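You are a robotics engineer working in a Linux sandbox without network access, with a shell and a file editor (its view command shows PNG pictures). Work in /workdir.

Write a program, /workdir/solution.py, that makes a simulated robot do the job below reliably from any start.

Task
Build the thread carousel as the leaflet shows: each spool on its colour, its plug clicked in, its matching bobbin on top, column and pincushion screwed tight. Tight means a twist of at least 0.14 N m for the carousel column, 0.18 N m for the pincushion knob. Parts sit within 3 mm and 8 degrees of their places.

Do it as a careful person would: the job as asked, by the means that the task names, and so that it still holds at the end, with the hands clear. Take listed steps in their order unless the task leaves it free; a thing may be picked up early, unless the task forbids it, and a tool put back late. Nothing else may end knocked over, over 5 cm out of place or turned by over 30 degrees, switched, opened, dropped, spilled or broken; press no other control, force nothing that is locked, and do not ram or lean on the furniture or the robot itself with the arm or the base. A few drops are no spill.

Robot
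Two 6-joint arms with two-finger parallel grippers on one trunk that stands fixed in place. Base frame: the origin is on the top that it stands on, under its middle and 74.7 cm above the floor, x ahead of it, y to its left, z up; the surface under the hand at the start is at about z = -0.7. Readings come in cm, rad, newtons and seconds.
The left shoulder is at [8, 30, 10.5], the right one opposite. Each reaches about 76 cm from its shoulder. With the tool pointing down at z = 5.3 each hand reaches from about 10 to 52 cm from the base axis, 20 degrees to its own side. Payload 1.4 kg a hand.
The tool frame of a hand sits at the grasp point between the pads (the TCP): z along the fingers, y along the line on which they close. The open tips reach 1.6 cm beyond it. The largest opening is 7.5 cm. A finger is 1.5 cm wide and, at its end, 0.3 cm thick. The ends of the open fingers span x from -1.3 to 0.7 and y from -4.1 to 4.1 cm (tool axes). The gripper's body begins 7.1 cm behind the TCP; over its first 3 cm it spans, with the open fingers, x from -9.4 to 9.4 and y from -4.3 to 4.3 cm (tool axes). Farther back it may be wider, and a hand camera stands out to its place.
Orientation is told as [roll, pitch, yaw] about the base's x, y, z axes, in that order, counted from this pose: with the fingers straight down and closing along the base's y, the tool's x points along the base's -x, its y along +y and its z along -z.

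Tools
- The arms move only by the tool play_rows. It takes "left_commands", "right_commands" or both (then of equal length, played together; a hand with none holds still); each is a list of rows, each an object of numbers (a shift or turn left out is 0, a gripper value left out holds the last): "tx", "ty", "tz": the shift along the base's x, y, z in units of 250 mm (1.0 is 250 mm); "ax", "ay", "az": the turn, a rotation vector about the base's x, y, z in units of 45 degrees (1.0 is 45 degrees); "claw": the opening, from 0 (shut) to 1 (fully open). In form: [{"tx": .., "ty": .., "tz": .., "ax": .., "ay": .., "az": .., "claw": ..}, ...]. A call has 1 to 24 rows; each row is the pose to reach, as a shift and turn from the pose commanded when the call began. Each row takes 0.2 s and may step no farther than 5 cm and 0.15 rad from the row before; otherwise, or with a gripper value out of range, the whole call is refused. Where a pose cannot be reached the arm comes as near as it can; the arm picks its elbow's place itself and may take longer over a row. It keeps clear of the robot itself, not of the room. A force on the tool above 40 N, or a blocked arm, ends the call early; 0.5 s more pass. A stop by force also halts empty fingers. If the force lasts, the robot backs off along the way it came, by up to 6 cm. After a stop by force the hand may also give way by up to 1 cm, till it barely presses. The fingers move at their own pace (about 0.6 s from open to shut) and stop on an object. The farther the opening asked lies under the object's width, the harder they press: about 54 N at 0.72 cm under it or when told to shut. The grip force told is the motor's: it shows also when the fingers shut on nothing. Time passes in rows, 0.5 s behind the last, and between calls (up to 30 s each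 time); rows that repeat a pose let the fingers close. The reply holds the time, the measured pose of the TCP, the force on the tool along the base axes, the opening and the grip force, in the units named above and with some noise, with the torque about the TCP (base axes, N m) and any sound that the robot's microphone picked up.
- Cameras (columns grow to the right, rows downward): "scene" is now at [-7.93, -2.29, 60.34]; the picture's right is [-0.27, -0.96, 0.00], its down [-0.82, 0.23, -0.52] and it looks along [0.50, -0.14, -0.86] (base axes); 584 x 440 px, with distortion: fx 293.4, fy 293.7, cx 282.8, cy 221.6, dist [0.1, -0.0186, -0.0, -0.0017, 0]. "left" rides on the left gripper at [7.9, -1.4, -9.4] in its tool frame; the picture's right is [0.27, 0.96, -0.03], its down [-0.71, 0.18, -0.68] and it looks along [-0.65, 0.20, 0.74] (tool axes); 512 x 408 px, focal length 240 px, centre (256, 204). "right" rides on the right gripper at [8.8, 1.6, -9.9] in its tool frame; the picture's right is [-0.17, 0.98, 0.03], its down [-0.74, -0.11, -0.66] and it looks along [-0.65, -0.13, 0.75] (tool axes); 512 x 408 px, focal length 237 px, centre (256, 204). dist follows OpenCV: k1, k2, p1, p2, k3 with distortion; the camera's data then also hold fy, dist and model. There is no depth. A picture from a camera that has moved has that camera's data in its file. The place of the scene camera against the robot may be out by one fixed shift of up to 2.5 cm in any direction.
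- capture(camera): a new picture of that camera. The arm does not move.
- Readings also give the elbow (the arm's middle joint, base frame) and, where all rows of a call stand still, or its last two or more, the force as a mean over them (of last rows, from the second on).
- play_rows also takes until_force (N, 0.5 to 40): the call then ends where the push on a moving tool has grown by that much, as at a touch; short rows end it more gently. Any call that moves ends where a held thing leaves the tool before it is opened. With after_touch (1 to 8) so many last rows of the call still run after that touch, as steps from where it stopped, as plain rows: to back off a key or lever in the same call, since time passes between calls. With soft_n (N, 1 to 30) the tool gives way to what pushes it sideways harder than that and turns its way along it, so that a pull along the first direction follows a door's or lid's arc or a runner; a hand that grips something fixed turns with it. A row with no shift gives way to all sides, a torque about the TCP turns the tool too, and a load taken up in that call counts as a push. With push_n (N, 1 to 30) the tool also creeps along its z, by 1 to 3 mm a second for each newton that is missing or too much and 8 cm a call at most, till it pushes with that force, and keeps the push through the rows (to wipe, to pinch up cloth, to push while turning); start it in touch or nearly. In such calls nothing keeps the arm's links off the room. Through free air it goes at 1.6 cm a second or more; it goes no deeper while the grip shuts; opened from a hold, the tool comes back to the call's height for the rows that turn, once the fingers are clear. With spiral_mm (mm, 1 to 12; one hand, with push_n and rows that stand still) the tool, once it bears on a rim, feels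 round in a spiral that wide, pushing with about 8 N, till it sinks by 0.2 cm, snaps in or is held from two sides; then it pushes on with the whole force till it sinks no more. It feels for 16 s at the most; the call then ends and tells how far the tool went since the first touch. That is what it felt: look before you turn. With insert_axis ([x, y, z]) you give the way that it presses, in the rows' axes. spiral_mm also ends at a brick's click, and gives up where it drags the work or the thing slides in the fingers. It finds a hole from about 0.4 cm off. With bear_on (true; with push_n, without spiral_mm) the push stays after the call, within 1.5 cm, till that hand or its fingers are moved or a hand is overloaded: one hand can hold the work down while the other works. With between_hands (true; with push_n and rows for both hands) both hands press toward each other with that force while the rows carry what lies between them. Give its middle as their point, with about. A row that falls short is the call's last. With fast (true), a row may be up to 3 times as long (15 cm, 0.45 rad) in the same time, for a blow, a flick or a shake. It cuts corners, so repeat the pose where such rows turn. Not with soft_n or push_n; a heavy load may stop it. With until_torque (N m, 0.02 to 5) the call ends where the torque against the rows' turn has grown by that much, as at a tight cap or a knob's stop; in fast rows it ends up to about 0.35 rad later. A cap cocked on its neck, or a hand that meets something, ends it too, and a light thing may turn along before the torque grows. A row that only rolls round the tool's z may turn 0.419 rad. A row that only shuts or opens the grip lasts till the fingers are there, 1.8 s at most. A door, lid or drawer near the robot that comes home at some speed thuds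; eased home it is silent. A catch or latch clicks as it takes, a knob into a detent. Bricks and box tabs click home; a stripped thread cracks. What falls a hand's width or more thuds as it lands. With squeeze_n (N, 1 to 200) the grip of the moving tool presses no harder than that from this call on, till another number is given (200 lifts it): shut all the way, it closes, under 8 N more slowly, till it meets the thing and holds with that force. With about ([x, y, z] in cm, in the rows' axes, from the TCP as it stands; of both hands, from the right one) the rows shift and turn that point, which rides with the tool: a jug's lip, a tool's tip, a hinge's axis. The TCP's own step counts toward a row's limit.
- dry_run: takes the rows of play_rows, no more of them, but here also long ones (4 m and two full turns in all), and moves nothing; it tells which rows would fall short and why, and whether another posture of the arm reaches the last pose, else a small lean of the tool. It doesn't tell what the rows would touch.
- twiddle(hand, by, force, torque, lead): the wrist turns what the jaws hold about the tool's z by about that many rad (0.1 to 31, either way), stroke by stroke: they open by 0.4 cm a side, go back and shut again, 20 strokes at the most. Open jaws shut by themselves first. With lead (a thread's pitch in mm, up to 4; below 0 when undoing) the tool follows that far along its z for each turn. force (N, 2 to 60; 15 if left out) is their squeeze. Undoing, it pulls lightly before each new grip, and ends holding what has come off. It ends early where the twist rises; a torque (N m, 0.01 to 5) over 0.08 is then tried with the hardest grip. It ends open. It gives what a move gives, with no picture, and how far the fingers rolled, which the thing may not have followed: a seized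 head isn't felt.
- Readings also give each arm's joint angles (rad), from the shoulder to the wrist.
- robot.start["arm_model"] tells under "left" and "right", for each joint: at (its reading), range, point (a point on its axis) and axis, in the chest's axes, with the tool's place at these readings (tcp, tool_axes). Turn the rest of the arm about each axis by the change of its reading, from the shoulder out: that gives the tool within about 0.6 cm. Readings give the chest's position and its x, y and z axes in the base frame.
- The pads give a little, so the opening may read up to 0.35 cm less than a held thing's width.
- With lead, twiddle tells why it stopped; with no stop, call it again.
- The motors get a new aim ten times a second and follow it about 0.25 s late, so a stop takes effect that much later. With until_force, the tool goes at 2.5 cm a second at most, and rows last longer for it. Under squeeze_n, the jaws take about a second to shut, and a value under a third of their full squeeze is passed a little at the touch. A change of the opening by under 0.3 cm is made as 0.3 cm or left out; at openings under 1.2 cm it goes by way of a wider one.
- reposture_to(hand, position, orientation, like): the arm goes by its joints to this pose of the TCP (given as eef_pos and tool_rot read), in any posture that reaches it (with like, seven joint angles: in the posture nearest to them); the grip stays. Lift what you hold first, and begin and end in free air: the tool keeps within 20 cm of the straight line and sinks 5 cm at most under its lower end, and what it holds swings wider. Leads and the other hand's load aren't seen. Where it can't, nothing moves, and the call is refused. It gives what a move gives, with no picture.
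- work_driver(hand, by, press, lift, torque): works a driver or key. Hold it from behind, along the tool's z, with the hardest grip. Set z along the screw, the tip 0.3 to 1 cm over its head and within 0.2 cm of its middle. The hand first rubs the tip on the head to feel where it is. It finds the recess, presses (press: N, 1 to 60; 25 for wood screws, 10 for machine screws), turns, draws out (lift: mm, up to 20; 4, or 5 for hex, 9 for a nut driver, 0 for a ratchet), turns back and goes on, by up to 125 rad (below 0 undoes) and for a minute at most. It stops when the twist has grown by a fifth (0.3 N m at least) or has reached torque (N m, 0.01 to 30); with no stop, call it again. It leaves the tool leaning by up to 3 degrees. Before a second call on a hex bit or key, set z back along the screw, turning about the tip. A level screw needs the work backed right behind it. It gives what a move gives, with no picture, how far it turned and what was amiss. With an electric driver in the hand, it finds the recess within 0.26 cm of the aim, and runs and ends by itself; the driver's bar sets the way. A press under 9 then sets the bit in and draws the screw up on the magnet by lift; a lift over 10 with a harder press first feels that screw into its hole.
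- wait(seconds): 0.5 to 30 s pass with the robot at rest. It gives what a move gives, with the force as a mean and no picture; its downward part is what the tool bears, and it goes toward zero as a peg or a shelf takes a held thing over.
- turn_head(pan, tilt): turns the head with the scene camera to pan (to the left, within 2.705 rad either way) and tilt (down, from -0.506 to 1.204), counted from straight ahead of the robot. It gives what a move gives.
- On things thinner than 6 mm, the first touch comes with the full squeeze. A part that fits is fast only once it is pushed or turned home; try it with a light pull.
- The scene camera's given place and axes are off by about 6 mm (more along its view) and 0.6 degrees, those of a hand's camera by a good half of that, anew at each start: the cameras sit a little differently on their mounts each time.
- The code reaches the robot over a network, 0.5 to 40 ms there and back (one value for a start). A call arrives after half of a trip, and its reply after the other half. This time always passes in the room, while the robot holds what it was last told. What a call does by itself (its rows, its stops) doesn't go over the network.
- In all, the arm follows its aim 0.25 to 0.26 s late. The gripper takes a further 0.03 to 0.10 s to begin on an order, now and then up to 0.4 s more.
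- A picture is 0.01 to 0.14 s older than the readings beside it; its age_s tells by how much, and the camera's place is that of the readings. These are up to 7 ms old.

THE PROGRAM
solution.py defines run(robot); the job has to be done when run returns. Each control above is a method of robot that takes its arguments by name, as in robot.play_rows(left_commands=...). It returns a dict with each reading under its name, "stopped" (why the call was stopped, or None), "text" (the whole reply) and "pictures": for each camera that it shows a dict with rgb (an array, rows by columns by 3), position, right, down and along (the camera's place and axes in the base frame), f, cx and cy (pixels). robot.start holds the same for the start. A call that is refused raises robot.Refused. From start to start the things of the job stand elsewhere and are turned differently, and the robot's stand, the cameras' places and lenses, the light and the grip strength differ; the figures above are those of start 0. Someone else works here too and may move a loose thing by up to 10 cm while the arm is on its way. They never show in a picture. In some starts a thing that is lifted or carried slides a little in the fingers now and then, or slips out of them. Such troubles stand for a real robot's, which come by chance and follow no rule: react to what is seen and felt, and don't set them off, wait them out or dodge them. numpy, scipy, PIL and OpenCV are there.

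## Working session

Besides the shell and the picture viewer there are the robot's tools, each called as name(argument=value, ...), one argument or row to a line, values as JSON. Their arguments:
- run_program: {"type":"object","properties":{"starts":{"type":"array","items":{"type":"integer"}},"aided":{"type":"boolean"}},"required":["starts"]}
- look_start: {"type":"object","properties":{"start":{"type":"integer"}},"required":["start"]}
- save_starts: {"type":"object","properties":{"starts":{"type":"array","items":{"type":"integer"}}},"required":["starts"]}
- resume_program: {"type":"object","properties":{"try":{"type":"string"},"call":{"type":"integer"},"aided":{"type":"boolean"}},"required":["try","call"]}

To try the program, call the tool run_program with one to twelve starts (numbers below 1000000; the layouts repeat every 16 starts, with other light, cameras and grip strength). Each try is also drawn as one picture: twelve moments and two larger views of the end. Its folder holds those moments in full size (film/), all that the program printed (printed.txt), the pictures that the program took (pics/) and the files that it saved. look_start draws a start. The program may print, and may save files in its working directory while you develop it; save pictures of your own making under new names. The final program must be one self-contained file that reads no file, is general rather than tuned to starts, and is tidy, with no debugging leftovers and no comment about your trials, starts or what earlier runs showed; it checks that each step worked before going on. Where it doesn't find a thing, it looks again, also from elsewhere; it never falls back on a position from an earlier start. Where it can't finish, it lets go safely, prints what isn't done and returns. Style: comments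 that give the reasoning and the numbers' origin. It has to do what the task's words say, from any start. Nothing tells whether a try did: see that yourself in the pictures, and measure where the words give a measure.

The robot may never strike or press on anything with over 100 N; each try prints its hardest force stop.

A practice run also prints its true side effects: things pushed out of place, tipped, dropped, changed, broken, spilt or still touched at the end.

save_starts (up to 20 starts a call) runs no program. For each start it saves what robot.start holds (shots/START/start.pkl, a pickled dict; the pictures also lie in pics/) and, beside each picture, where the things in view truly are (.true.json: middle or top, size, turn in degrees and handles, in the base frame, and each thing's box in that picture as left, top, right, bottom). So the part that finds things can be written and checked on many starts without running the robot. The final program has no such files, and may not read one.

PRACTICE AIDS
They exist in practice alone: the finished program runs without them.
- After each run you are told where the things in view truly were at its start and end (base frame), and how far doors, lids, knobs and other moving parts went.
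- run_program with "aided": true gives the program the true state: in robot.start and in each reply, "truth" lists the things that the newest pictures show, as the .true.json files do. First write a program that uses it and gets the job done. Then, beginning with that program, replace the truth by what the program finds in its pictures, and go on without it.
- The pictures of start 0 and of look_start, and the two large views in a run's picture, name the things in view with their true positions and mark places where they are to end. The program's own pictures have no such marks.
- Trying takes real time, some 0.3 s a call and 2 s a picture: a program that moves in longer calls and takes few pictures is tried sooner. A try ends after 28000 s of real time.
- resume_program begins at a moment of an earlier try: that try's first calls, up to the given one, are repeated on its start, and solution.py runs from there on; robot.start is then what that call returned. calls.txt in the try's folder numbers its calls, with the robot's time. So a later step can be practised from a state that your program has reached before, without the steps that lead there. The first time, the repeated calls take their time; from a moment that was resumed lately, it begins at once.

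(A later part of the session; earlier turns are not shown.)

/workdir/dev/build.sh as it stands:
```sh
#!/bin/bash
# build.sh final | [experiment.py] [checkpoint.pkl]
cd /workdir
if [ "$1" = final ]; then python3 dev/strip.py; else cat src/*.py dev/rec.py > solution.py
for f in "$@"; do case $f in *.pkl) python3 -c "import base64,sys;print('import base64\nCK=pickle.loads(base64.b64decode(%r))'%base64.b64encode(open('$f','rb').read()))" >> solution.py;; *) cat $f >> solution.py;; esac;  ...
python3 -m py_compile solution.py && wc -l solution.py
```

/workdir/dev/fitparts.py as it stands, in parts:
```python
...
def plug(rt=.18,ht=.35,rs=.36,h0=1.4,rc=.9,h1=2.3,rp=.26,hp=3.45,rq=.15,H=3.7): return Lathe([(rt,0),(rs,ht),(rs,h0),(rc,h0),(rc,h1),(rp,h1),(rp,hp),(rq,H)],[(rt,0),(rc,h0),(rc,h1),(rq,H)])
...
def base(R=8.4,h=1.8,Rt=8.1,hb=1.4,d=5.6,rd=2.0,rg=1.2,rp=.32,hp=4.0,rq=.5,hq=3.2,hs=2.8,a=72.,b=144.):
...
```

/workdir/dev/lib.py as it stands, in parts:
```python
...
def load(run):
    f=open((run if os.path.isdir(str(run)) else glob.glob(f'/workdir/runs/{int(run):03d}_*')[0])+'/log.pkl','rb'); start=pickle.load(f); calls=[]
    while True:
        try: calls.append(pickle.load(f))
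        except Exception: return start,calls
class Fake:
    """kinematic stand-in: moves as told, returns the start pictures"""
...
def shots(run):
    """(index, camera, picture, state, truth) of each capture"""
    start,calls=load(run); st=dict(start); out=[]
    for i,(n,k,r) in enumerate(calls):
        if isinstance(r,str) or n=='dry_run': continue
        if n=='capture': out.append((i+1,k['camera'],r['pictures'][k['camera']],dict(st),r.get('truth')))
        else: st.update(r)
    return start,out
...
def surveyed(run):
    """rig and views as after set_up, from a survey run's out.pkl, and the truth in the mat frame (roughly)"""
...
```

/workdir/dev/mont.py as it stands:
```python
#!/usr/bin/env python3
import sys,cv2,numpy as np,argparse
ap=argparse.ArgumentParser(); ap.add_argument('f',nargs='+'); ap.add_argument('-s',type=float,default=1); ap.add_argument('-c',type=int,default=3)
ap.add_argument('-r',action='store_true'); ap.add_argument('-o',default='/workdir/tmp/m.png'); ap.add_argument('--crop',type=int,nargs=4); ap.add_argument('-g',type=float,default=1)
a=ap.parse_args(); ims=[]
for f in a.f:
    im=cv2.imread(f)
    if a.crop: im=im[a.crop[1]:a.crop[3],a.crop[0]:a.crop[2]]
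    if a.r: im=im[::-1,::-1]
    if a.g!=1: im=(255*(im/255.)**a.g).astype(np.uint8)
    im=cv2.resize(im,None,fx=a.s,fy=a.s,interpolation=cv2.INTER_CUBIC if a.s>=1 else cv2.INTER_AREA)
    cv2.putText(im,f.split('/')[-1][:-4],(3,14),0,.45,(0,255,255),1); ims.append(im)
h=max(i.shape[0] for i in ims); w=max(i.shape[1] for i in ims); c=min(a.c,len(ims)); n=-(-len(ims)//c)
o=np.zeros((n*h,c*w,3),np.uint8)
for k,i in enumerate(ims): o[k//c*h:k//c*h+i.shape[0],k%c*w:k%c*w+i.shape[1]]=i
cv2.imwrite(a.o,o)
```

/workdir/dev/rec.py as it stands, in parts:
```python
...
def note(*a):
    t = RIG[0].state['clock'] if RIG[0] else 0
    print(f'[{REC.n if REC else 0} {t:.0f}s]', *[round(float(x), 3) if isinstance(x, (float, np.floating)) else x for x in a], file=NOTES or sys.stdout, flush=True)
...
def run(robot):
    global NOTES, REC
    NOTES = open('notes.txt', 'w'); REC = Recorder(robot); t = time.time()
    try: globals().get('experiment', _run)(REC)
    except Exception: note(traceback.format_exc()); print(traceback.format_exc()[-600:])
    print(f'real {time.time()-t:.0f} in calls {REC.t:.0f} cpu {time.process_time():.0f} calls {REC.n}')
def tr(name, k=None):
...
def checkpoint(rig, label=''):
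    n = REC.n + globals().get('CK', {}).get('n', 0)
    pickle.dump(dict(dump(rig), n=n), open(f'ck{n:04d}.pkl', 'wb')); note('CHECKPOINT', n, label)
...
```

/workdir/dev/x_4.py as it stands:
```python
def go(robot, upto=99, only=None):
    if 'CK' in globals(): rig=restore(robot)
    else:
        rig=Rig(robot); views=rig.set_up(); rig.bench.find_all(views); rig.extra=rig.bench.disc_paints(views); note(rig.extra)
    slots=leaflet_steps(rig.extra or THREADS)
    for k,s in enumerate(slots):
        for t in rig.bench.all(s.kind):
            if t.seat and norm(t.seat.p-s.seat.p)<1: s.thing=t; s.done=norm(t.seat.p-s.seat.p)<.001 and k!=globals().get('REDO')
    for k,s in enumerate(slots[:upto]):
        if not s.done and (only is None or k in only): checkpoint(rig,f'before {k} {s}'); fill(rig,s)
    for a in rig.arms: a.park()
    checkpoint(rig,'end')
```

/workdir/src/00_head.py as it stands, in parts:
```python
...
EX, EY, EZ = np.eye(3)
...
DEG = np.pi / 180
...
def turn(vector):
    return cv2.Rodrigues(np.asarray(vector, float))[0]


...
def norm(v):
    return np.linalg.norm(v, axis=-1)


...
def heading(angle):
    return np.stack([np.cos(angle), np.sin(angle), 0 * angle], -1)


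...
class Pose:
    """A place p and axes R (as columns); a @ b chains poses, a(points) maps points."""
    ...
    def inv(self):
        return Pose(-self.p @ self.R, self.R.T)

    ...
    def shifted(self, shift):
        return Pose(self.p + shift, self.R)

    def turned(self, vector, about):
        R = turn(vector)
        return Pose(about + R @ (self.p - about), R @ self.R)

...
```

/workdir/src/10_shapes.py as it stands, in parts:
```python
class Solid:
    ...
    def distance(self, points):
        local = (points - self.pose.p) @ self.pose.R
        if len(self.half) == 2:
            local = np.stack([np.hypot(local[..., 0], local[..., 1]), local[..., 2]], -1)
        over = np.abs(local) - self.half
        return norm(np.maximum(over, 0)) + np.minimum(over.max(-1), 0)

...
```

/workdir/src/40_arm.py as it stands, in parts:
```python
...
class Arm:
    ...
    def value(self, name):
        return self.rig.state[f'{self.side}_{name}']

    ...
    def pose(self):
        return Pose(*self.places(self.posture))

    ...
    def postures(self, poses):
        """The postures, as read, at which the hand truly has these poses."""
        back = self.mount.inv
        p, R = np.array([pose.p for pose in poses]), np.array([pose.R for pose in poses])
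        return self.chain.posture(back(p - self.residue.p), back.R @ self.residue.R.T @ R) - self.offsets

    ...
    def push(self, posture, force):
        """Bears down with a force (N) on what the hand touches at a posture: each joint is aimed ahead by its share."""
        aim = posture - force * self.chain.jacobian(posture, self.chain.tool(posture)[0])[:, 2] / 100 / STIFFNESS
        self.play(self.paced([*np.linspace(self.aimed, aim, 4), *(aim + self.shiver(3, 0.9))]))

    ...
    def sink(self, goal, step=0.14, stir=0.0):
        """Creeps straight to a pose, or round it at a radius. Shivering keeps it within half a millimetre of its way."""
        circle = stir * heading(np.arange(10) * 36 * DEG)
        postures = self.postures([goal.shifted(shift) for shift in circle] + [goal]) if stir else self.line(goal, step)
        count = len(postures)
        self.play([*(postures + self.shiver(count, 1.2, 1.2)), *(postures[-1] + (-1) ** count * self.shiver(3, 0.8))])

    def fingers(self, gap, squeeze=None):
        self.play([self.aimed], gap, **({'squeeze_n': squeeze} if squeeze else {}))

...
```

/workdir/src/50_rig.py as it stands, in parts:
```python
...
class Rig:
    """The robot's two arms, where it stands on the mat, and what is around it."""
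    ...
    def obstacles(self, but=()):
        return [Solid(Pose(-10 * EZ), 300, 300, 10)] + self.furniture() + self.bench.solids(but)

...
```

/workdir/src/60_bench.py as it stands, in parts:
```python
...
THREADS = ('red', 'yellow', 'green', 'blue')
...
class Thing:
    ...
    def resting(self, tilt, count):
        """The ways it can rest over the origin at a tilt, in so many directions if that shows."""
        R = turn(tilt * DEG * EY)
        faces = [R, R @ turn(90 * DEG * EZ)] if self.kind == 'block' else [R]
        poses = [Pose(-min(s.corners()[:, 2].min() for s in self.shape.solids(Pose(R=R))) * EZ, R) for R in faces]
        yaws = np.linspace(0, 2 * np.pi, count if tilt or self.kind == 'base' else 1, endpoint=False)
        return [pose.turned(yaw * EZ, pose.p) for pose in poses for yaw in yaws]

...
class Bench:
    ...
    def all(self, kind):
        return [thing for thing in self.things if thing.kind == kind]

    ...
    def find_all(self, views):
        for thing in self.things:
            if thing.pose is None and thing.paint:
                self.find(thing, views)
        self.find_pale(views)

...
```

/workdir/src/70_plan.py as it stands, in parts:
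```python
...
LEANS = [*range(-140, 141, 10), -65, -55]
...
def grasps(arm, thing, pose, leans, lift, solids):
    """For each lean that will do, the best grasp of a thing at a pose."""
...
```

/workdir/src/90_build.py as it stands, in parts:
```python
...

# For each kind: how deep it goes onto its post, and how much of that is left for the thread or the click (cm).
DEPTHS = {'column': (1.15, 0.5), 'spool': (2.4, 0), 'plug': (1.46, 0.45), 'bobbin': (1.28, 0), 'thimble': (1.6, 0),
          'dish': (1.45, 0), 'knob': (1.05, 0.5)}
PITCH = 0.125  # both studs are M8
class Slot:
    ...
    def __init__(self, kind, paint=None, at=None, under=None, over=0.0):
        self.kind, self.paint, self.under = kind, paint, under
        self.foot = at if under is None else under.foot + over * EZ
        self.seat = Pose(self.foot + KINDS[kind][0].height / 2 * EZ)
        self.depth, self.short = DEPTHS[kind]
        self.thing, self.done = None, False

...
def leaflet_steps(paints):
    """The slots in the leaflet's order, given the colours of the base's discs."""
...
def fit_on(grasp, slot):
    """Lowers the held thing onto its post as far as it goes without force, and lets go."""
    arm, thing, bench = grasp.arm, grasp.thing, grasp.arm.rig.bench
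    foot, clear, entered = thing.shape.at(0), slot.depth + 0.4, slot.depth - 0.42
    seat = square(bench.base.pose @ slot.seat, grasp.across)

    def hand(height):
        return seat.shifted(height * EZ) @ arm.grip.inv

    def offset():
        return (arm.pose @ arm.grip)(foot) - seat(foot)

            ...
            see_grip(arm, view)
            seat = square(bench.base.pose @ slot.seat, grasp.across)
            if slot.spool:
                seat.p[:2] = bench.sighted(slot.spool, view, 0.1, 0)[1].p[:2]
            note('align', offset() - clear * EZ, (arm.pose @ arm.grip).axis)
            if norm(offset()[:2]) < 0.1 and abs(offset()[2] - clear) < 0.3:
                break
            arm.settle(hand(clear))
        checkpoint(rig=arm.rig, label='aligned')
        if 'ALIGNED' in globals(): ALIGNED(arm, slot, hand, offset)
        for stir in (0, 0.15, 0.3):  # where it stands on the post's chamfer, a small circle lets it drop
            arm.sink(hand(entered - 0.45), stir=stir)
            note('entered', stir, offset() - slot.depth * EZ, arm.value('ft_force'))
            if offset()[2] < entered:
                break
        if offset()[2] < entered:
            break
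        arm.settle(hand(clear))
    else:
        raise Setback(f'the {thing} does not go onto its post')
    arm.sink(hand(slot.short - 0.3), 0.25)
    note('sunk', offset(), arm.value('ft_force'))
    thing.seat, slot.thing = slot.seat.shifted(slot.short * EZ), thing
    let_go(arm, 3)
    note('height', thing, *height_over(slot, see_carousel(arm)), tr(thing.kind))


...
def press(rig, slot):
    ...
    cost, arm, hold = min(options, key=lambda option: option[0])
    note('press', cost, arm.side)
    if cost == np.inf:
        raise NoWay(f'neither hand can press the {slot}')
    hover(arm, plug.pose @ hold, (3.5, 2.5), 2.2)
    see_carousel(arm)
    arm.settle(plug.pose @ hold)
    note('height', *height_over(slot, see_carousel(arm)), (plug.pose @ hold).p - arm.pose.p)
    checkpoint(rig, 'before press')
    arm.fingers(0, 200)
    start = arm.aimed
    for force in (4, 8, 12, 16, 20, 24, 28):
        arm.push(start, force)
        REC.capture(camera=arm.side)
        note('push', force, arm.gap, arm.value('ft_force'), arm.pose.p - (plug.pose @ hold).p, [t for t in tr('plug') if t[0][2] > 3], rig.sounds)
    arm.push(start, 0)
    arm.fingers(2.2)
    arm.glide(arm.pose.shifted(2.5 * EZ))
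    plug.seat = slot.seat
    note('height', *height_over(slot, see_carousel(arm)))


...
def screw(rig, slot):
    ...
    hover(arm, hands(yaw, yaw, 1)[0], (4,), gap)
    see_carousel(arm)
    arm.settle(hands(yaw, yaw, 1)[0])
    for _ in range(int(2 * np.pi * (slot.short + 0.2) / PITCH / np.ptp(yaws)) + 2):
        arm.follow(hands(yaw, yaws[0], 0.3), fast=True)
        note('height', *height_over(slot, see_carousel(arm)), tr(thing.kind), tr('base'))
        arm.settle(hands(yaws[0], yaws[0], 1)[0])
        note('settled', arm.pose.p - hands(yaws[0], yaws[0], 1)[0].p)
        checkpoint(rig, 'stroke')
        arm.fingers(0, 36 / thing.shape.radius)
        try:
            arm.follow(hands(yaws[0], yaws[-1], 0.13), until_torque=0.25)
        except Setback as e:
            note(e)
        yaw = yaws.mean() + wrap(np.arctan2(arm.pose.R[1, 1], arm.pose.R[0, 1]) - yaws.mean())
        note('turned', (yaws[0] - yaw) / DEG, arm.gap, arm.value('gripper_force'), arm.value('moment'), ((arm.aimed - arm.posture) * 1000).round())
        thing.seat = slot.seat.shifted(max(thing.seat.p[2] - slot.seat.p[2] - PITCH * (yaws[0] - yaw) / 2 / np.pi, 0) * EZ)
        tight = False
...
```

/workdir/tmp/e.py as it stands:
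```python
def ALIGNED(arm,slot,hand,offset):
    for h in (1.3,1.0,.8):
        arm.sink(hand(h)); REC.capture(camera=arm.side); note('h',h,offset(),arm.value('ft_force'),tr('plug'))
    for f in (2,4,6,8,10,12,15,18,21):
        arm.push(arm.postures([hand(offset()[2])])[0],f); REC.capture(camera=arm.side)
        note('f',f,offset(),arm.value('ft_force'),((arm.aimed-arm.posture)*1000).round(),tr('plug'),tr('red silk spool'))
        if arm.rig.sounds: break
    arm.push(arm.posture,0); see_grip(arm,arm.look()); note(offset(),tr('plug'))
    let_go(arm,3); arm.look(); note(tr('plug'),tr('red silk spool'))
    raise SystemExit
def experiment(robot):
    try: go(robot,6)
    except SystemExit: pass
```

```bash
cd /workdir && W=220 dev/n 017 'carousel' | tail -22
```

```text
[43 447s] grip plug .606 [-.01 -. .03] [-.14 .8 .27] 1.62
[43 447s] sighted red spool .604 [-.02 -.01 -.]
[43 447s] align [.19 .07 .11] [. .01 1.]
[45 449s] grip plug .609 [-.02 -.01 .03] [-.08 .66 .16] 1.62
[45 449s] sighted red spool .688 [-.02 -.01 .]
[45 449s] align [.07 .03 .02] [. .01 1.]
[45 449s] CHECKPOINT 343 aligned
[47 451s] h 1.3 [.03 . 1.31] [-.6, -.7, .0] [([24.0, -3.1, 7.9], -89.0, 3)]
[49 453s] h 1.0 [.03 .05 1.16] [.9, -.3, 1.4] [([23.9, -3.0, 7.7], -88.0, 2)]
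[51 455s] h .8 [-.04 .16 1.09] [-1.1, .1, -.3] [([23.9, -3.0, 7.7], -88.0, 2)]
[53 457s] f 2 [.06 .03 1.03] [-.8, -.1, -.2] [2. 4. 5. 40. -15. 1.] [([23.9, -3.0, 7.6], -88.0, 2)] [([24.0, -3.0, 3.9], 148.0, 0)]
[55 458s] f 4 [.08 . .94] [2.0, 1.5, 3.6] [2. 10. 15. 65. -24. -1.] [([23.9, -3.0, 7.6], -89.0, 2)] [([24.0, -3.0, 3.9], 148.0, 0)]
[57 460s] f 6 [.09 -.06 .52] [3.5, 3.5, 4.0] [1. 7. 26. 89. -32. 4.] [([24.0, -3.1, 7.2], -89.0, 3)] [([24.0, -3.1, 3.9], 147.0, 1)]
[59 462s] f 8 [.18 -.1 .36] [-1.1, 1.7, 7.0] [3. 25. 35. 115. -40. 3.] [([24.0, -3.0, 7.1], -89.0, 2)] [([24.0, -3.1, 3.9], 147.0, 0)]
[61 464s] f 10 [.24 -.12 .27] [.3, 2.0, 10.4] [4. 34. 46. 140. -51. 2.] [([24.0, -3.0, 7.1], -89.0, 2)] [([24.0, -3.1, 3.9], 147.0, 0)]
[63 465s] f 12 [.15 -.2 .05] [-1.5, .7, 11.1] [3. 41. 54. 164. -61. 3.] [([24.0, -3.0, 7.1], -89.0, 2)] [([24.0, -3.1, 3.9], 147.0, 0)]
[65 467s] f 15 [.07 -.26 -.24] [-.1, -.7, 15.6] [1. 51. 69. 197. -74. 2.] [([24.0, -3.0, 7.1], -89.0, 2)] [([24.0, -3.1, 3.9], 147.0, 0)]
[67 469s] f 18 [-.01 -.39 -.49] [-1.4, -1.8, 20.1] [4. 70. 80. 233. -94. -2.] [([24.0, -3.0, 7.1], -89.0, 2)] [([24.0, -3.0, 3.9], 147.0, 0)]
[69 470s] f 21 [-.05 -.36 -.62] [-2.2, -4.4, 22.9] [5. 81. 95. 274. -116. -8.] [([24.0, -2.9, 7.1], -89.0, 1)] [([24.0, -3.0, 3.9], 147.0, 0)]
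[71 473s] grip plug .345 [. .01 .01] [-.15 .35 .28] 1.62
[71 473s] [.03 .38 .5] [([24.0, -2.9, 7.1], -89.0, 1)]
[74 475s] [([24.0, -3.0, 7.1], -90.0, 1)] [([24.0, -3.0, 3.9], 146.0, 0)]
```

```bash
cd /workdir && python3 - <<'E'
p='/workdir/src/90_build.py'; s=open(p).read()
s=s.replace('''        checkpoint(rig=arm.rig, label='aligned')
        if 'ALIGNED' in globals(): ALIGNED(arm, slot, hand, offset)
''','')
s=s.replace('''# For each kind: how deep it goes onto its post, and how much of that is left for the thread or the click (cm).
DEPTHS = {'column': (1.15, 0.5), 'spool': (2.4, 0), 'plug': (1.46, 0.45), 'bobbin': (1.28, 0), 'thimble': (1.6, 0),
          'dish': (1.45, 0), 'knob': (1.05, 0.5)}''','''# For each kind, its height over the seat (cm) where it meets its post, where it is surely past the post's chamfer, and
# where only the thread or the click is left.
DEPTHS = {'column': (1.15, 0.8, 0.5), 'spool': (2.4, 1.95, 0), 'plug': (1.46, 1.22, 0.45), 'bobbin': (1.28, 0.85, 0),
          'thimble': (1.6, 1.1, 0), 'dish': (1.45, 1.0, 0), 'knob': (1.05, 0.78, 0.5)}''')
s=s.replace("self.depth, self.short = DEPTHS[kind]","self.depth, self.entered, self.short = DEPTHS[kind]").replace("slot.depth + 0.4, slot.depth - 0.42","slot.depth + 0.4, slot.entered")
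s=s.replace('''    arm.sink(hand(slot.short - 0.3), 0.25)
''','''    if thing.kind == 'plug':  # its stem is a tight fit; it goes in until the fingertips stand on the spool
        arm.push(arm.postures([hand(0.8)])[0], 6)
        arm.push(arm.postures([hand(slot.short)])[0], 12)
        arm.push(arm.postures([hand(slot.short)])[0], 0)
    else:
        arm.sink(hand(slot.short - 0.25), 0.25)
''')
a=s.index("    checkpoint(rig, 'before press')"); b=s.index("    arm.push(start, 0)")
s=s[:a]+'''    arm.fingers(0, 200)
    start = arm.aimed
    rig.sounds.clear()
    for force in (10, 17, 23, 28, 33):
        arm.push(start, force)
        note('push', force, arm.gap, arm.value('ft_force'), arm.pose.p - (plug.pose @ hold).p, rig.sounds)
        if rig.sounds:
            break
'''+s[b:]
s=s.replace("        checkpoint(rig, 'stroke')\n","")
open(p,'w').write(s)
E
echo "def experiment(robot): go(robot)" > tmp/e.py; dev/build.sh dev/x_4.py tmp/e.py runs/016_start10/ck0376.pkl
```

```text
1862 solution.py
```

resume_program(
  try="016_start10",
  call=376,
  aided=true,
)

```text
start 10: the program ran to its end; ended at 529 s after 33 calls; force stops 0; side effects: none; picture: runs/018_start10/film.png
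truly, at the start (base frame, cm): carousel base middle [18.8, -1.0, 1.8], turned 0.0 degrees; red silk spool middle [45.0, 28.1, 1.9], turned 163.0 degrees; red silk bobbin middle [39.6, 22.2, 0.2], turned -151.0 degrees; yellow silk spool middle [37.4, 29.6, 1.9], turned -110.0 degrees; yellow silk bobbin middle [50.5, 22.7, 0.2], turned 177.0 degrees; green silk spool middle [32.5, 42.1, 1.9], turned -120.0 degrees; green silk bobbin middle [38.8, 10.2, 0.2], turned 156.0 degrees; blue silk spool middle [22.9, -28.1, 1.9], turned 105.0 degrees; blue silk bobbin middle [44.2, 13.3, 0.2], turned 154.0 degrees; quilting thimble middle [55.7, -32.1, 0.7], turned 64.0 degrees; brass dish middle [40.9, -31.8, 0.3], turned -36.0 degrees; bobbin plug middle [50.5, -11.0, 0.5], turned -45.0 degrees; bobbin plug middle [32.7, -9.6, 0.5], turned 122.0 degrees; bobbin plug middle [15.4, -20.8, 0.5], turned -151.0 degrees; bobbin plug middle [19.5, -35.2, 0.5], turned -139.0 degrees; carousel column middle [38.0, -1.6, 1.2], turned 163.0 degrees
truly, at the end (base frame, cm): carousel base middle [18.8, -1.1, 1.8], turned -2.0 degrees; red silk spool middle [24.0, -3.0, 3.9], turned 145.0 degrees; yellow silk bobbin middle [50.5, 22.7, 0.2], turned 177.0 degrees; green silk bobbin middle [38.8, 10.2, 0.2], turned 156.0 degrees; blue silk spool middle [13.4, -2.6, 3.9], turned 150.0 degrees; blue silk bobbin middle [44.2, 13.3, 0.2], turned 154.0 degrees; quilting thimble middle [55.7, -32.1, 0.7], turned 64.0 degrees; brass dish middle [40.9, -31.8, 0.3], turned -36.0 degrees; bobbin plug middle [24.0, -3.1, 6.6], turned -87.0 degrees; bobbin plug middle [32.7, -9.6, 0.5], turned 122.0 degrees; bobbin plug middle [14.5, -15.3, 0.5], turned 108.0 degrees; bobbin plug middle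 [19.5, -35.2, 0.5], turned -139.0 degrees; carousel column middle [18.8, -1.1, 6.8], turned -75.0 degrees; pincushion knob middle [34.7, 4.5, 2.1], turned -95.0 degrees; plug block middle [34.2, -24.8, 0.6], turned -100.0 degrees
~~~~~~~~~~~~~~~~~~~~~~~^^^^^
  File "solution.py", line 1860, in experiment
    def experiment(robot): go(robot)
                           ~~^^^^^^^
  File "solution.py", line 1857, in go
    if not s.done and (only is None or k in only): checkpoint(rig,f'before {k} {s}'); fill(rig,s)
                                                                                      ~~~~^^^^^^^
  File "solution.py", line 1752, in fill
    pick(take)
    ~~~~^^^^^^
  File "solution.py", line 1491, in pick
    raise Setback(f'the {thing} is not where it was')
<run_path>.Setback: the plug is not where it was

real 35 in calls 29 cpu 7 calls 33
```

```bash
cd /workdir && W=130 dev/n 018 'carousel|sighted|follow|grip |gap' | tail -120
```

```text
[0 484s] CHECKPOINT 376 before 6 yellow plug
[3 486s] inspect [np.float64(.8335155643340577), np.float64(.6800284480502228)] -.09
[3 486s] plan plug 3.455 right .834 .582 110.0 [14.53 -11.67 .9]
[11 502s] at grasp [-.11 .03 -.02]
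[26 519s] inspect [np.float64(.7655335893764496), np.float64(.6260434736478102)] -.074
[26 519s] plan plug 1.959 left .832 1.128 60.0 None
[33 529s] Traceback (most recent call last):
 File "solution.py", line 1798, in run
 try: globals().get('experiment', _run)(REC)
 ~~~~~~~~~~~~~~~~~~~~~~~~~~~~~~~~~^^^^^
 File "solution.py", line 1860, in experiment
 def experiment(robot): go(robot)
 ~~^^^^^^^
 File "solution.py", line 1857, in go
 if not s.done and (only is None or k in only): checkpoint(rig,f'before {k} {s}'); fill(rig,s)
 ~~~~^^^^^^^
 File "solution.py", line 1752, in fill
 pick(take)
 ~~~~^^^^^^
 File "solution.py", line 1491, in pick
 raise Setback(f'the {thing} is not where it was')
<run_path>.Setback: the plug is not where it was
```

```bash
cd /workdir && W=130 dev/n 018 | grep -E "follow|grip"; r=runs/018_start10; dev/mont.py $r/v0026.jpg $r/v0033.jpg -s .6; python3 - <<'E'
exec(open('/workdir/dev/lib.py').read())
for i,c,p,st,T in shots(18)[1]: print(i,st['clock'],[t['centre'] for t in T if t['name']=='bobbin plug' and t['centre'][0]<17])
E
```

```text
[7 497s] follow plug .884 [.02 -.03 -.] .643 True
[9 500s] follow plug .852 [-.01 -.01 -.] .148 True
[11 502s] follow plug .819 [-.01 -. -.] 1.041 True
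[14 504s] grip plug .523 [. .01 -.01] [-.02 -1.31 .04] 1.66
[18 511s] grip plug .538 [-.02 -.02 -.01] [.19 -.52 -.48] 1.66
[23 518s] follow plug .554 [-.01 .02 -.] 2.025 True
[31 526s] follow plug .542 [-.06 .04 .] .573 True
[33 529s] follow plug .357 [.02 -.01 .] .721 True
3 486.4 [[15.4, -20.8, 0.5]]
7 497.3 [[15.4, -20.8, 0.5]]
9 499.9 [[15.4, -20.8, 0.5]]
11 502.3 [[15.4, -20.8, 0.5]]
14 504.5 [[15.4, -20.7, 3.4]]
18 511.1 [[15.1, -15.3, 3.6]]
23 517.9 [[14.5, -15.3, 0.5]]
26 519.3 [[14.5, -15.3, 0.5]]
31 526.1 [[14.5, -15.3, 0.5]]
33 528.8 [[14.5, -15.3, 0.5]][ WARN:0@0.023] global loadsave.cpp:275 findDecoder imread_('runs/018_start10/v0033.jpg'): can't open/read file: check file path/integrity
Traceback (most recent call last):
  File "/workdir/dev/mont.py", line 11, in <module>
    im=cv2.resize(im,None,fx=a.s,fy=a.s,interpolation=cv2.INTER_CUBIC if a.s>=1 else cv2.INTER_AREA)
cv2.error: OpenCV(4.12.0) /io/opencv/modules/imgproc/src/resize.cpp:4208: error: (-215:Assertion failed) !ssize.empty() in function 'resize'
```

View /workdir/tmp/m.png

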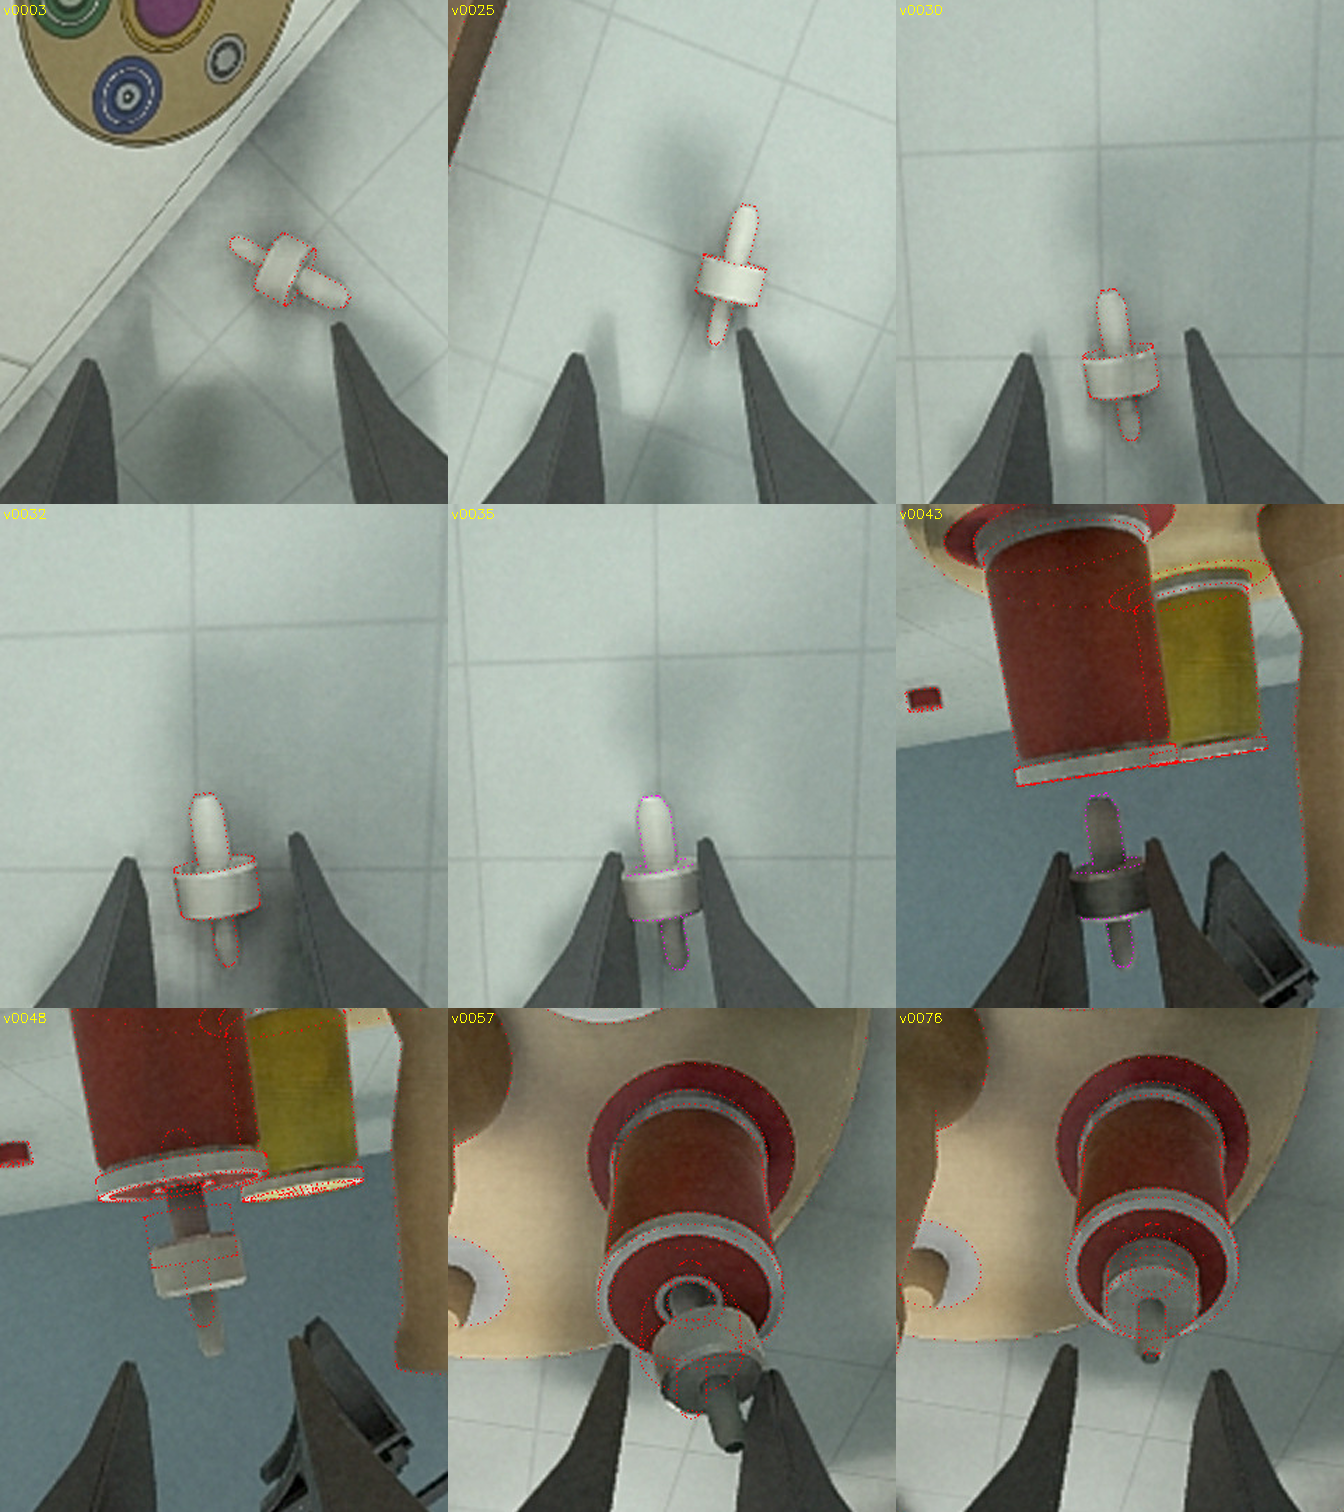

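```bash
cd /workdir && sed -i "s/    print(f'real {time/    _flush(); print(f'real {time/; s/print(traceback.format_exc()\[-600:\])/print(traceback.format_exc()[-150:])/" dev/rec.py; r=runs/018_start10; dev/mont.py $(ls $r/pics/*.png | tail -2) -s 1.3
```

```text
(no output)
```

View /workdir/tmp/m.png

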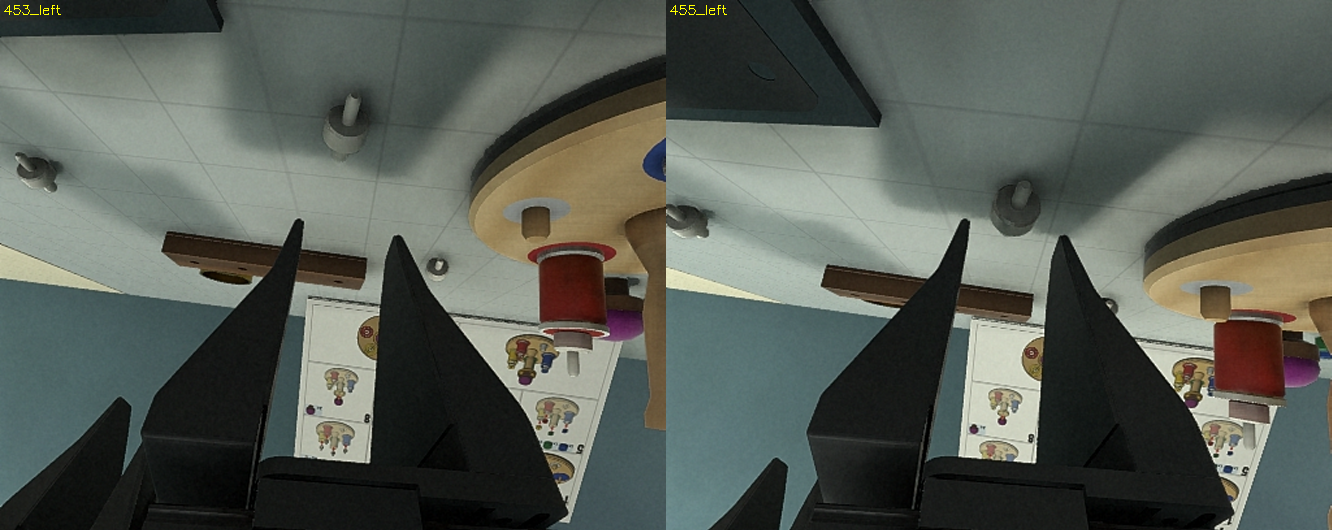

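```bash
cd /workdir && ls shots | tr '\n' ' '; ls shots/3 shots/3/pics; cat >> dev/lib.py <<'E'
def layout(n):
    """a rig in its own base frame with the bench filled from the saved truth"""
    rig=Rig(Fake(n)); T={}
    for f in glob.glob(f'/workdir/shots/{n}/**/*.true.json',recursive=True):
        J=json.load(open(f)); J=J if isinstance(J,list) else J['things']
        for t in J: T[(t['name'],*t['centre'])]=t
    T=list(T.values()); lf=[t for t in T if t['name']=='leaflet']
    yaw=(lf[0]['yaw']+90)*DEG if lf else 0
    rig.stand=Pose(0*EZ,turn(-yaw*EZ))
    for a in rig.arms: a.mount=rig.stand
    c=np.array(lf[0]['centre'] if lf else (80,0,0.))*[1,1,0]
    rig.leaflet=Pose(c-7.4*heading(np.array(yaw))+.45*EZ,turn(yaw*EZ)@turn(30*DEG*EY)); rng=np.random.default_rng(n)
    for t in T:
        for th in rig.bench.things:
            if th.pose is None and t['name'].endswith(th.kind) and (th.kind not in('spool','bobbin') or th.paint in t['name']):
                p=th.resting(th.tilts[0],1)[0]; y={'base':t['yaw']-90,'block':t['yaw']}.get(th.kind,rng.uniform(0,360))
                th.pose=rig.stand@p.turned(y*DEG*EZ,p.p).shifted(np.array(t['centre'])*[1,1,0]); break
    return rig
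E
cat > dev/t18.py <<'E'
exec(open('/workdir/dev/lib.py').read())
for n in range(16):
    rig=layout(n); B=rig.bench
    if B.base.pose is None: print(n,'no base'); continue
    S=leaflet_steps(THREADS)
    for t,s in zip(B.all('column')+B.all('spool'),S): t.pose=B.base.pose@s.seat
    out=[]
    for t,s in zip(B.all('plug'),S[5:]):
        r=[]
        for but in ([t],[t]+[x for x in B.things if x.kind not in('base','column','spool')]):
            G=[(g.cost,a.side[0],l) for a in rig.arms for l,g in grasps(a,t,(B.base.pose@s.seat).shifted(.45*EZ),[-70,-65,-60,-55,55,60,65],2.3,rig.obstacles(but)).items()]
            r.append('%.1f%s%d'%min(G) if G else 'NONE')
        out.append('/'.join(r)); t.pose=B.base.pose@s.seat
    print(n,[round(norm(B.base.pose.p-a.foot)) for a in rig.arms],*out,[str(t) for t in B.things if t.pose is None])
E
python3 dev/t18.py
```

```text
0 1 10 1003 11 12 13 14 15 16 17 2 2004 27 3 32 33 4 43 48 5 6 7 8 9 999999 shots/3:
pics
start.pkl

shots/3/pics:
000_left.json
000_left.png
000_left.true.json
000_right.json
000_right.png
000_right.true.json
000_scene.json
000_scene.png
000_scene.true.json
0 [51, 33] 0.8r-55/0.7r-55 0.9r-55/0.9r-55 1.2l-55/1.2l-55 0.8l-55/0.8l-55 ['block', 'knob']
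1 [33, 34] 0.7l-55/0.7l-55 0.8l-55/0.8l-55 0.8r-55/0.8r-55 0.7r-55/0.7r-55 ['block', 'knob']
2 [38, 60] 0.8l-55/0.8l-55 1.1l-55/1.1l-55 1.1l-55/1.1l-55 0.8l-55/0.8l-55 ['block', 'knob']
3 [41, 42] 0.7r-55/0.7r-55 0.9r-55/0.9r-55 0.9l-55/0.9l-55 0.7l-55/0.7l-55 ['block', 'knob']
4 [43, 36] 0.7r-55/0.7r-55 0.8r-55/0.8r-55 1.0l-55/1.0l-55 0.7l-55/0.7l-55 ['block', 'knob']
5 [45, 39] 0.7r-55/0.7r-55 1.0r-55/0.9r-55 0.9l-55/0.9l-55 0.7l-55/0.7l-55 ['block']
6 [34, 55] 0.8l-55/0.8l-55 1.1l-55/1.1l-55 1.0l-55/1.0l-55 0.8l-55/0.8l-55 []
7 [43, 43] 0.7r-55/0.7r-55 1.0r-55/0.9r-55 0.9l-55/0.9l-55 0.7l-55/0.7l-55 ['block', 'knob']
8 [55, 38] 0.8r-55/0.8r-55 1.1r-60/1.0r-55 1.1r-55/1.1r-55 0.8r-55/0.8r-55 ['block', 'knob']
9 [43, 51] 0.7l-55/0.7l-55 0.8r-55/0.8r-55 1.1r-55/1.1r-55 1.0l-55/1.0l-55 ['block', 'knob']
10 [34, 32] 0.8r-55/0.8r-55 0.8l-55/0.8l-55 0.8l-55/0.8l-55 0.8r-55/0.8r-55 ['block', 'knob']
11 [42, 28] 0.9r-55/0.9r-55 0.8r-55/0.8r-55 0.9l-55/0.9l-55 0.7l-55/0.7l-55 ['block', 'knob']
12 [42, 40] 0.7r-55/0.7r-55 0.8r-55/0.8r-55 0.9l-55/0.9l-55 0.7l-55/0.7l-55 ['block']
13 [51, 39] 0.9r-55/0.9r-55 1.1l-55/1.1l-55 0.8l-55/0.8l-55 0.7r-55/0.7r-55 ['block', 'knob']
14 [43, 45] 0.7r-55/0.7r-55 0.9r-55/0.9r-55 1.1l-55/1.1l-55 0.8l-55/0.8l-55 ['block', 'knob']
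15 [26, 50] 0.9l-55/0.9l-55 0.9r-55/0.9r-55 0.9r-55/0.9r-55 1.1l55/1.1l55 ['block', 'knob']
```

```bash
cd /workdir && cat > dev/t18.py <<'E'
exec(open('/workdir/dev/lib.py').read())
for n in (131,136,139):
    rig,views,T=surveyed(f'runs/009_start{n}'); B=rig.bench; B.find_all(views)
    print([(t.pose and rig.stand.inv(t.pose.p),round(float(getattr(t,'score',0)),2)) for t in B.all('plug')+B.all('thimble')],[t['centre'] for t in T if t['name']=='bobbin plug'])
    S=leaflet_steps(THREADS)
    for t,s in zip(B.all('column')+B.all('spool'),S): t.pose=B.base.pose@s.seat
    for t,s in zip(B.all('plug'),S[5:]):
        if not t.pose: continue
        print(n,'place',[(round(float(g.cost),1),a.side[0],l) for a in rig.arms for l,g in grasps(a,t,(B.base.pose@s.seat).shifted(.45*EZ),[-70,-65,-60,-55,55,60,65],2.3,rig.obstacles([t])).items()])
        print('  pick',[(round(float(g.cost),1),a.side[0],l) for a in rig.arms for l,g in grasps(a,t,t.pose,LEANS,4,rig.obstacles([t])).items()][:5],sorted(round(float(s.distance(t.pose.p)),1) for s in rig.obstacles([t]))[:3],[round(norm(t.pose.p-a.foot)) for a in rig.arms])
E
python3 dev/t18.py
```

```text
[(array([46.16, -7.03,  0.8 ]), 0.84), (array([ 48.22, -25.78,   0.8 ]), 0.84), (array([ 11.75, -19.35,   0.8 ]), 0.8), (array([22.57, 13.65,  0.8 ]), 0.77), (array([22.15, -4.56,  0.89]), 0.76)] [[47.0, -27.7, 0.6], [23.3, 13.0, 0.6], [45.9, -8.8, 0.6], [10.9, -19.6, 0.6]]
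131 place [(1.1, 'l', -65), (0.9, 'l', -60), (0.9, 'l', -55), (1.1, 'l', 55), (1.3, 'l', 60), (2.1, 'l', 65), (2.3, 'r', -70), (1.0, 'r', -65), (0.8, 'r', -60), (0.7, 'r', -55), (1.1, 'r', 55), (1.2, 'r', 60), (1.5, 'r', 65)]
  pick [] [0.9, 2.0, 3.8] [55, 46]
131 place [(2.1, 'l', -65), (2.1, 'l', -60), (2.0, 'l', -55), (2.3, 'r', -70), (1.1, 'r', -65), (1.0, 'r', -60), (0.9, 'r', -55)]
  pick [(1.0, 'r', 60), (1.9, 'r', -65)] [0.9, 3.8, 6.2] [70, 42]
131 place [(1.0, 'l', -65), (0.9, 'l', -60), (0.9, 'l', -55), (1.1, 'l', 55), (1.2, 'l', 60), (1.3, 'l', 65), (2.8, 'r', -70), (1.7, 'r', -65), (1.9, 'r', -60), (1.9, 'r', -55)]
  pick [] [0.9, 1.6, 6.9] [50, 12]
131 place [(1.0, 'l', -65), (0.8, 'l', -60), (0.7, 'l', -55), (1.0, 'l', 55), (1.1, 'l', 60), (1.3, 'l', 65), (2.4, 'r', -70), (1.2, 'r', -65), (1.1, 'r', -60), (1.1, 'r', -55), (1.6, 'r', 55), (1.6, 'r', 60), (1.8, 'r', 65)]
  pick [(1.3, 'l', -120), (0.9, 'l', -110), (0.7, 'l', -100), (0.7, 'l', -90), (0.7, 'l', -80)] [0.9, 5.0, 5.9] [24, 47]
[(array([ 28.66, -24.66,   0.88]), 0.82), (array([ 35.55, -28.08,   0.88]), 0.81), (array([ 60.62, -34.46,   0.88]), 0.81), (array([ 20.61, -27.17,   0.88]), 0.67), (array([ 23.89, -18.69,   0.97]), 0.73)] [[34.6, -29.1, 0.7], [59.5, -36.2, 0.7], [27.9, -25.5, 0.7], [19.7, -27.8, 0.7]]
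136 place [(2.5, 'l', -70), (1.7, 'l', -65), (1.7, 'l', -60), (1.8, 'l', -55), (1.1, 'r', -65), (0.8, 'r', -60), (0.8, 'r', -55)]
  pick [(2.6, 'r', -140), (0.6, 'r', -130), (0.5, 'r', -120), (0.4, 'r', -110), (0.4, 'r', -100)] [0.9, 5.8, 6.7] [59, 23]
136 place [(2.5, 'l', -70), (1.7, 'l', -65), (1.7, 'l', -60), (1.7, 'l', -55), (1.2, 'r', -65), (1.1, 'r', -60), (1.2, 'r', -55), (1.4, 'r', 55), (1.7, 'r', 60), (2.1, 'r', 65)]
  pick [(0.8, 'r', 60), (0.5, 'r', 70), (0.4, 'r', 80), (0.4, 'r', 90), (0.6, 'r', 100)] [0.9, 5.9, 6.3] [65, 30]
136 place [(2.3, 'l', -70), (1.3, 'l', -65), (1.2, 'l', -60), (1.1, 'l', -55), (1.4, 'r', -65), (1.3, 'r', -60), (1.1, 'r', -55), (2.0, 'r', 55), (2.2, 'r', 60)]
  pick [] [0.9, 4.2, 11.8] [85, 55]
136 place [(2.1, 'l', -70), (1.2, 'l', -65), (1.0, 'l', -60), (0.9, 'l', -55), (1.4, 'l', 55), (1.5, 'l', 60), (1.8, 'l', 65), (1.1, 'r', -65), (0.9, 'r', -60), (0.8, 'r', -55), (1.1, 'r', 55), (1.2, 'r', 60), (1.5, 'r', 65)]
  pick [(1.3, 'l', 60), (1.0, 'r', -130), (0.8, 'r', -120), (0.7, 'r', -110), (0.6, 'r', -100)] [0.9, 6.6, 7.7] [59, 15]
[(array([ 15.69, -27.42,   0.42]), 0.63), (array([ 37.64, -26.37,   0.42]), 0.58), (array([ 76.37, -28.79,   0.42]), 0.47), (None, 0.0), (array([ 27.14, -30.87,   0.52]), 0.74)] [[26.2, -52.7, 0.2], [39.4, -25.7, 0.2], [17.5, -27.5, 0.2], [46.7, -46.2, 0.2]]
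139 place [(1.6, 'l', -70), (1.1, 'l', -65), (1.0, 'l', -60), (1.0, 'l', -55), (2.7, 'r', -70), (1.3, 'r', -65), (1.0, 'r', -60), (0.9, 'r', -55), (0.9, 'r', 55), (1.0, 'r', 60), (1.1, 'r', 65)]
  pick [] [0.9, 4.8, 5.5] [58, 10]
139 place [(3.2, 'l', -70), (1.9, 'l', -65), (1.7, 'l', -60), (1.6, 'l', -55), (2.9, 'r', -70), (1.3, 'r', -65), (1.0, 'r', -60), (0.9, 'r', -55), (0.9, 'r', 55), (1.1, 'r', 60), (1.5, 'r', 65)]
  pick [(3.4, 'r', -140), (0.7, 'r', -130), (0.7, 'r', -120), (0.7, 'r', -110), (0.8, 'r', -100)] [0.9, 4.0, 10.4] [65, 32]
139 place [(1.6, 'l', -70), (1.0, 'l', -65), (0.9, 'l', -60), (0.9, 'l', -55), (1.1, 'l', 55), (1.3, 'l', 60), (1.6, 'l', 65), (2.5, 'r', -70), (1.4, 'r', -65), (1.2, 'r', -60), (1.1, 'r', -55), (1.3, 'r', 55), (1.5, 'r', 60), (2.0, 'r', 65)]
  pick [] [0.9, 6.5, 25.4] [92, 70]
```

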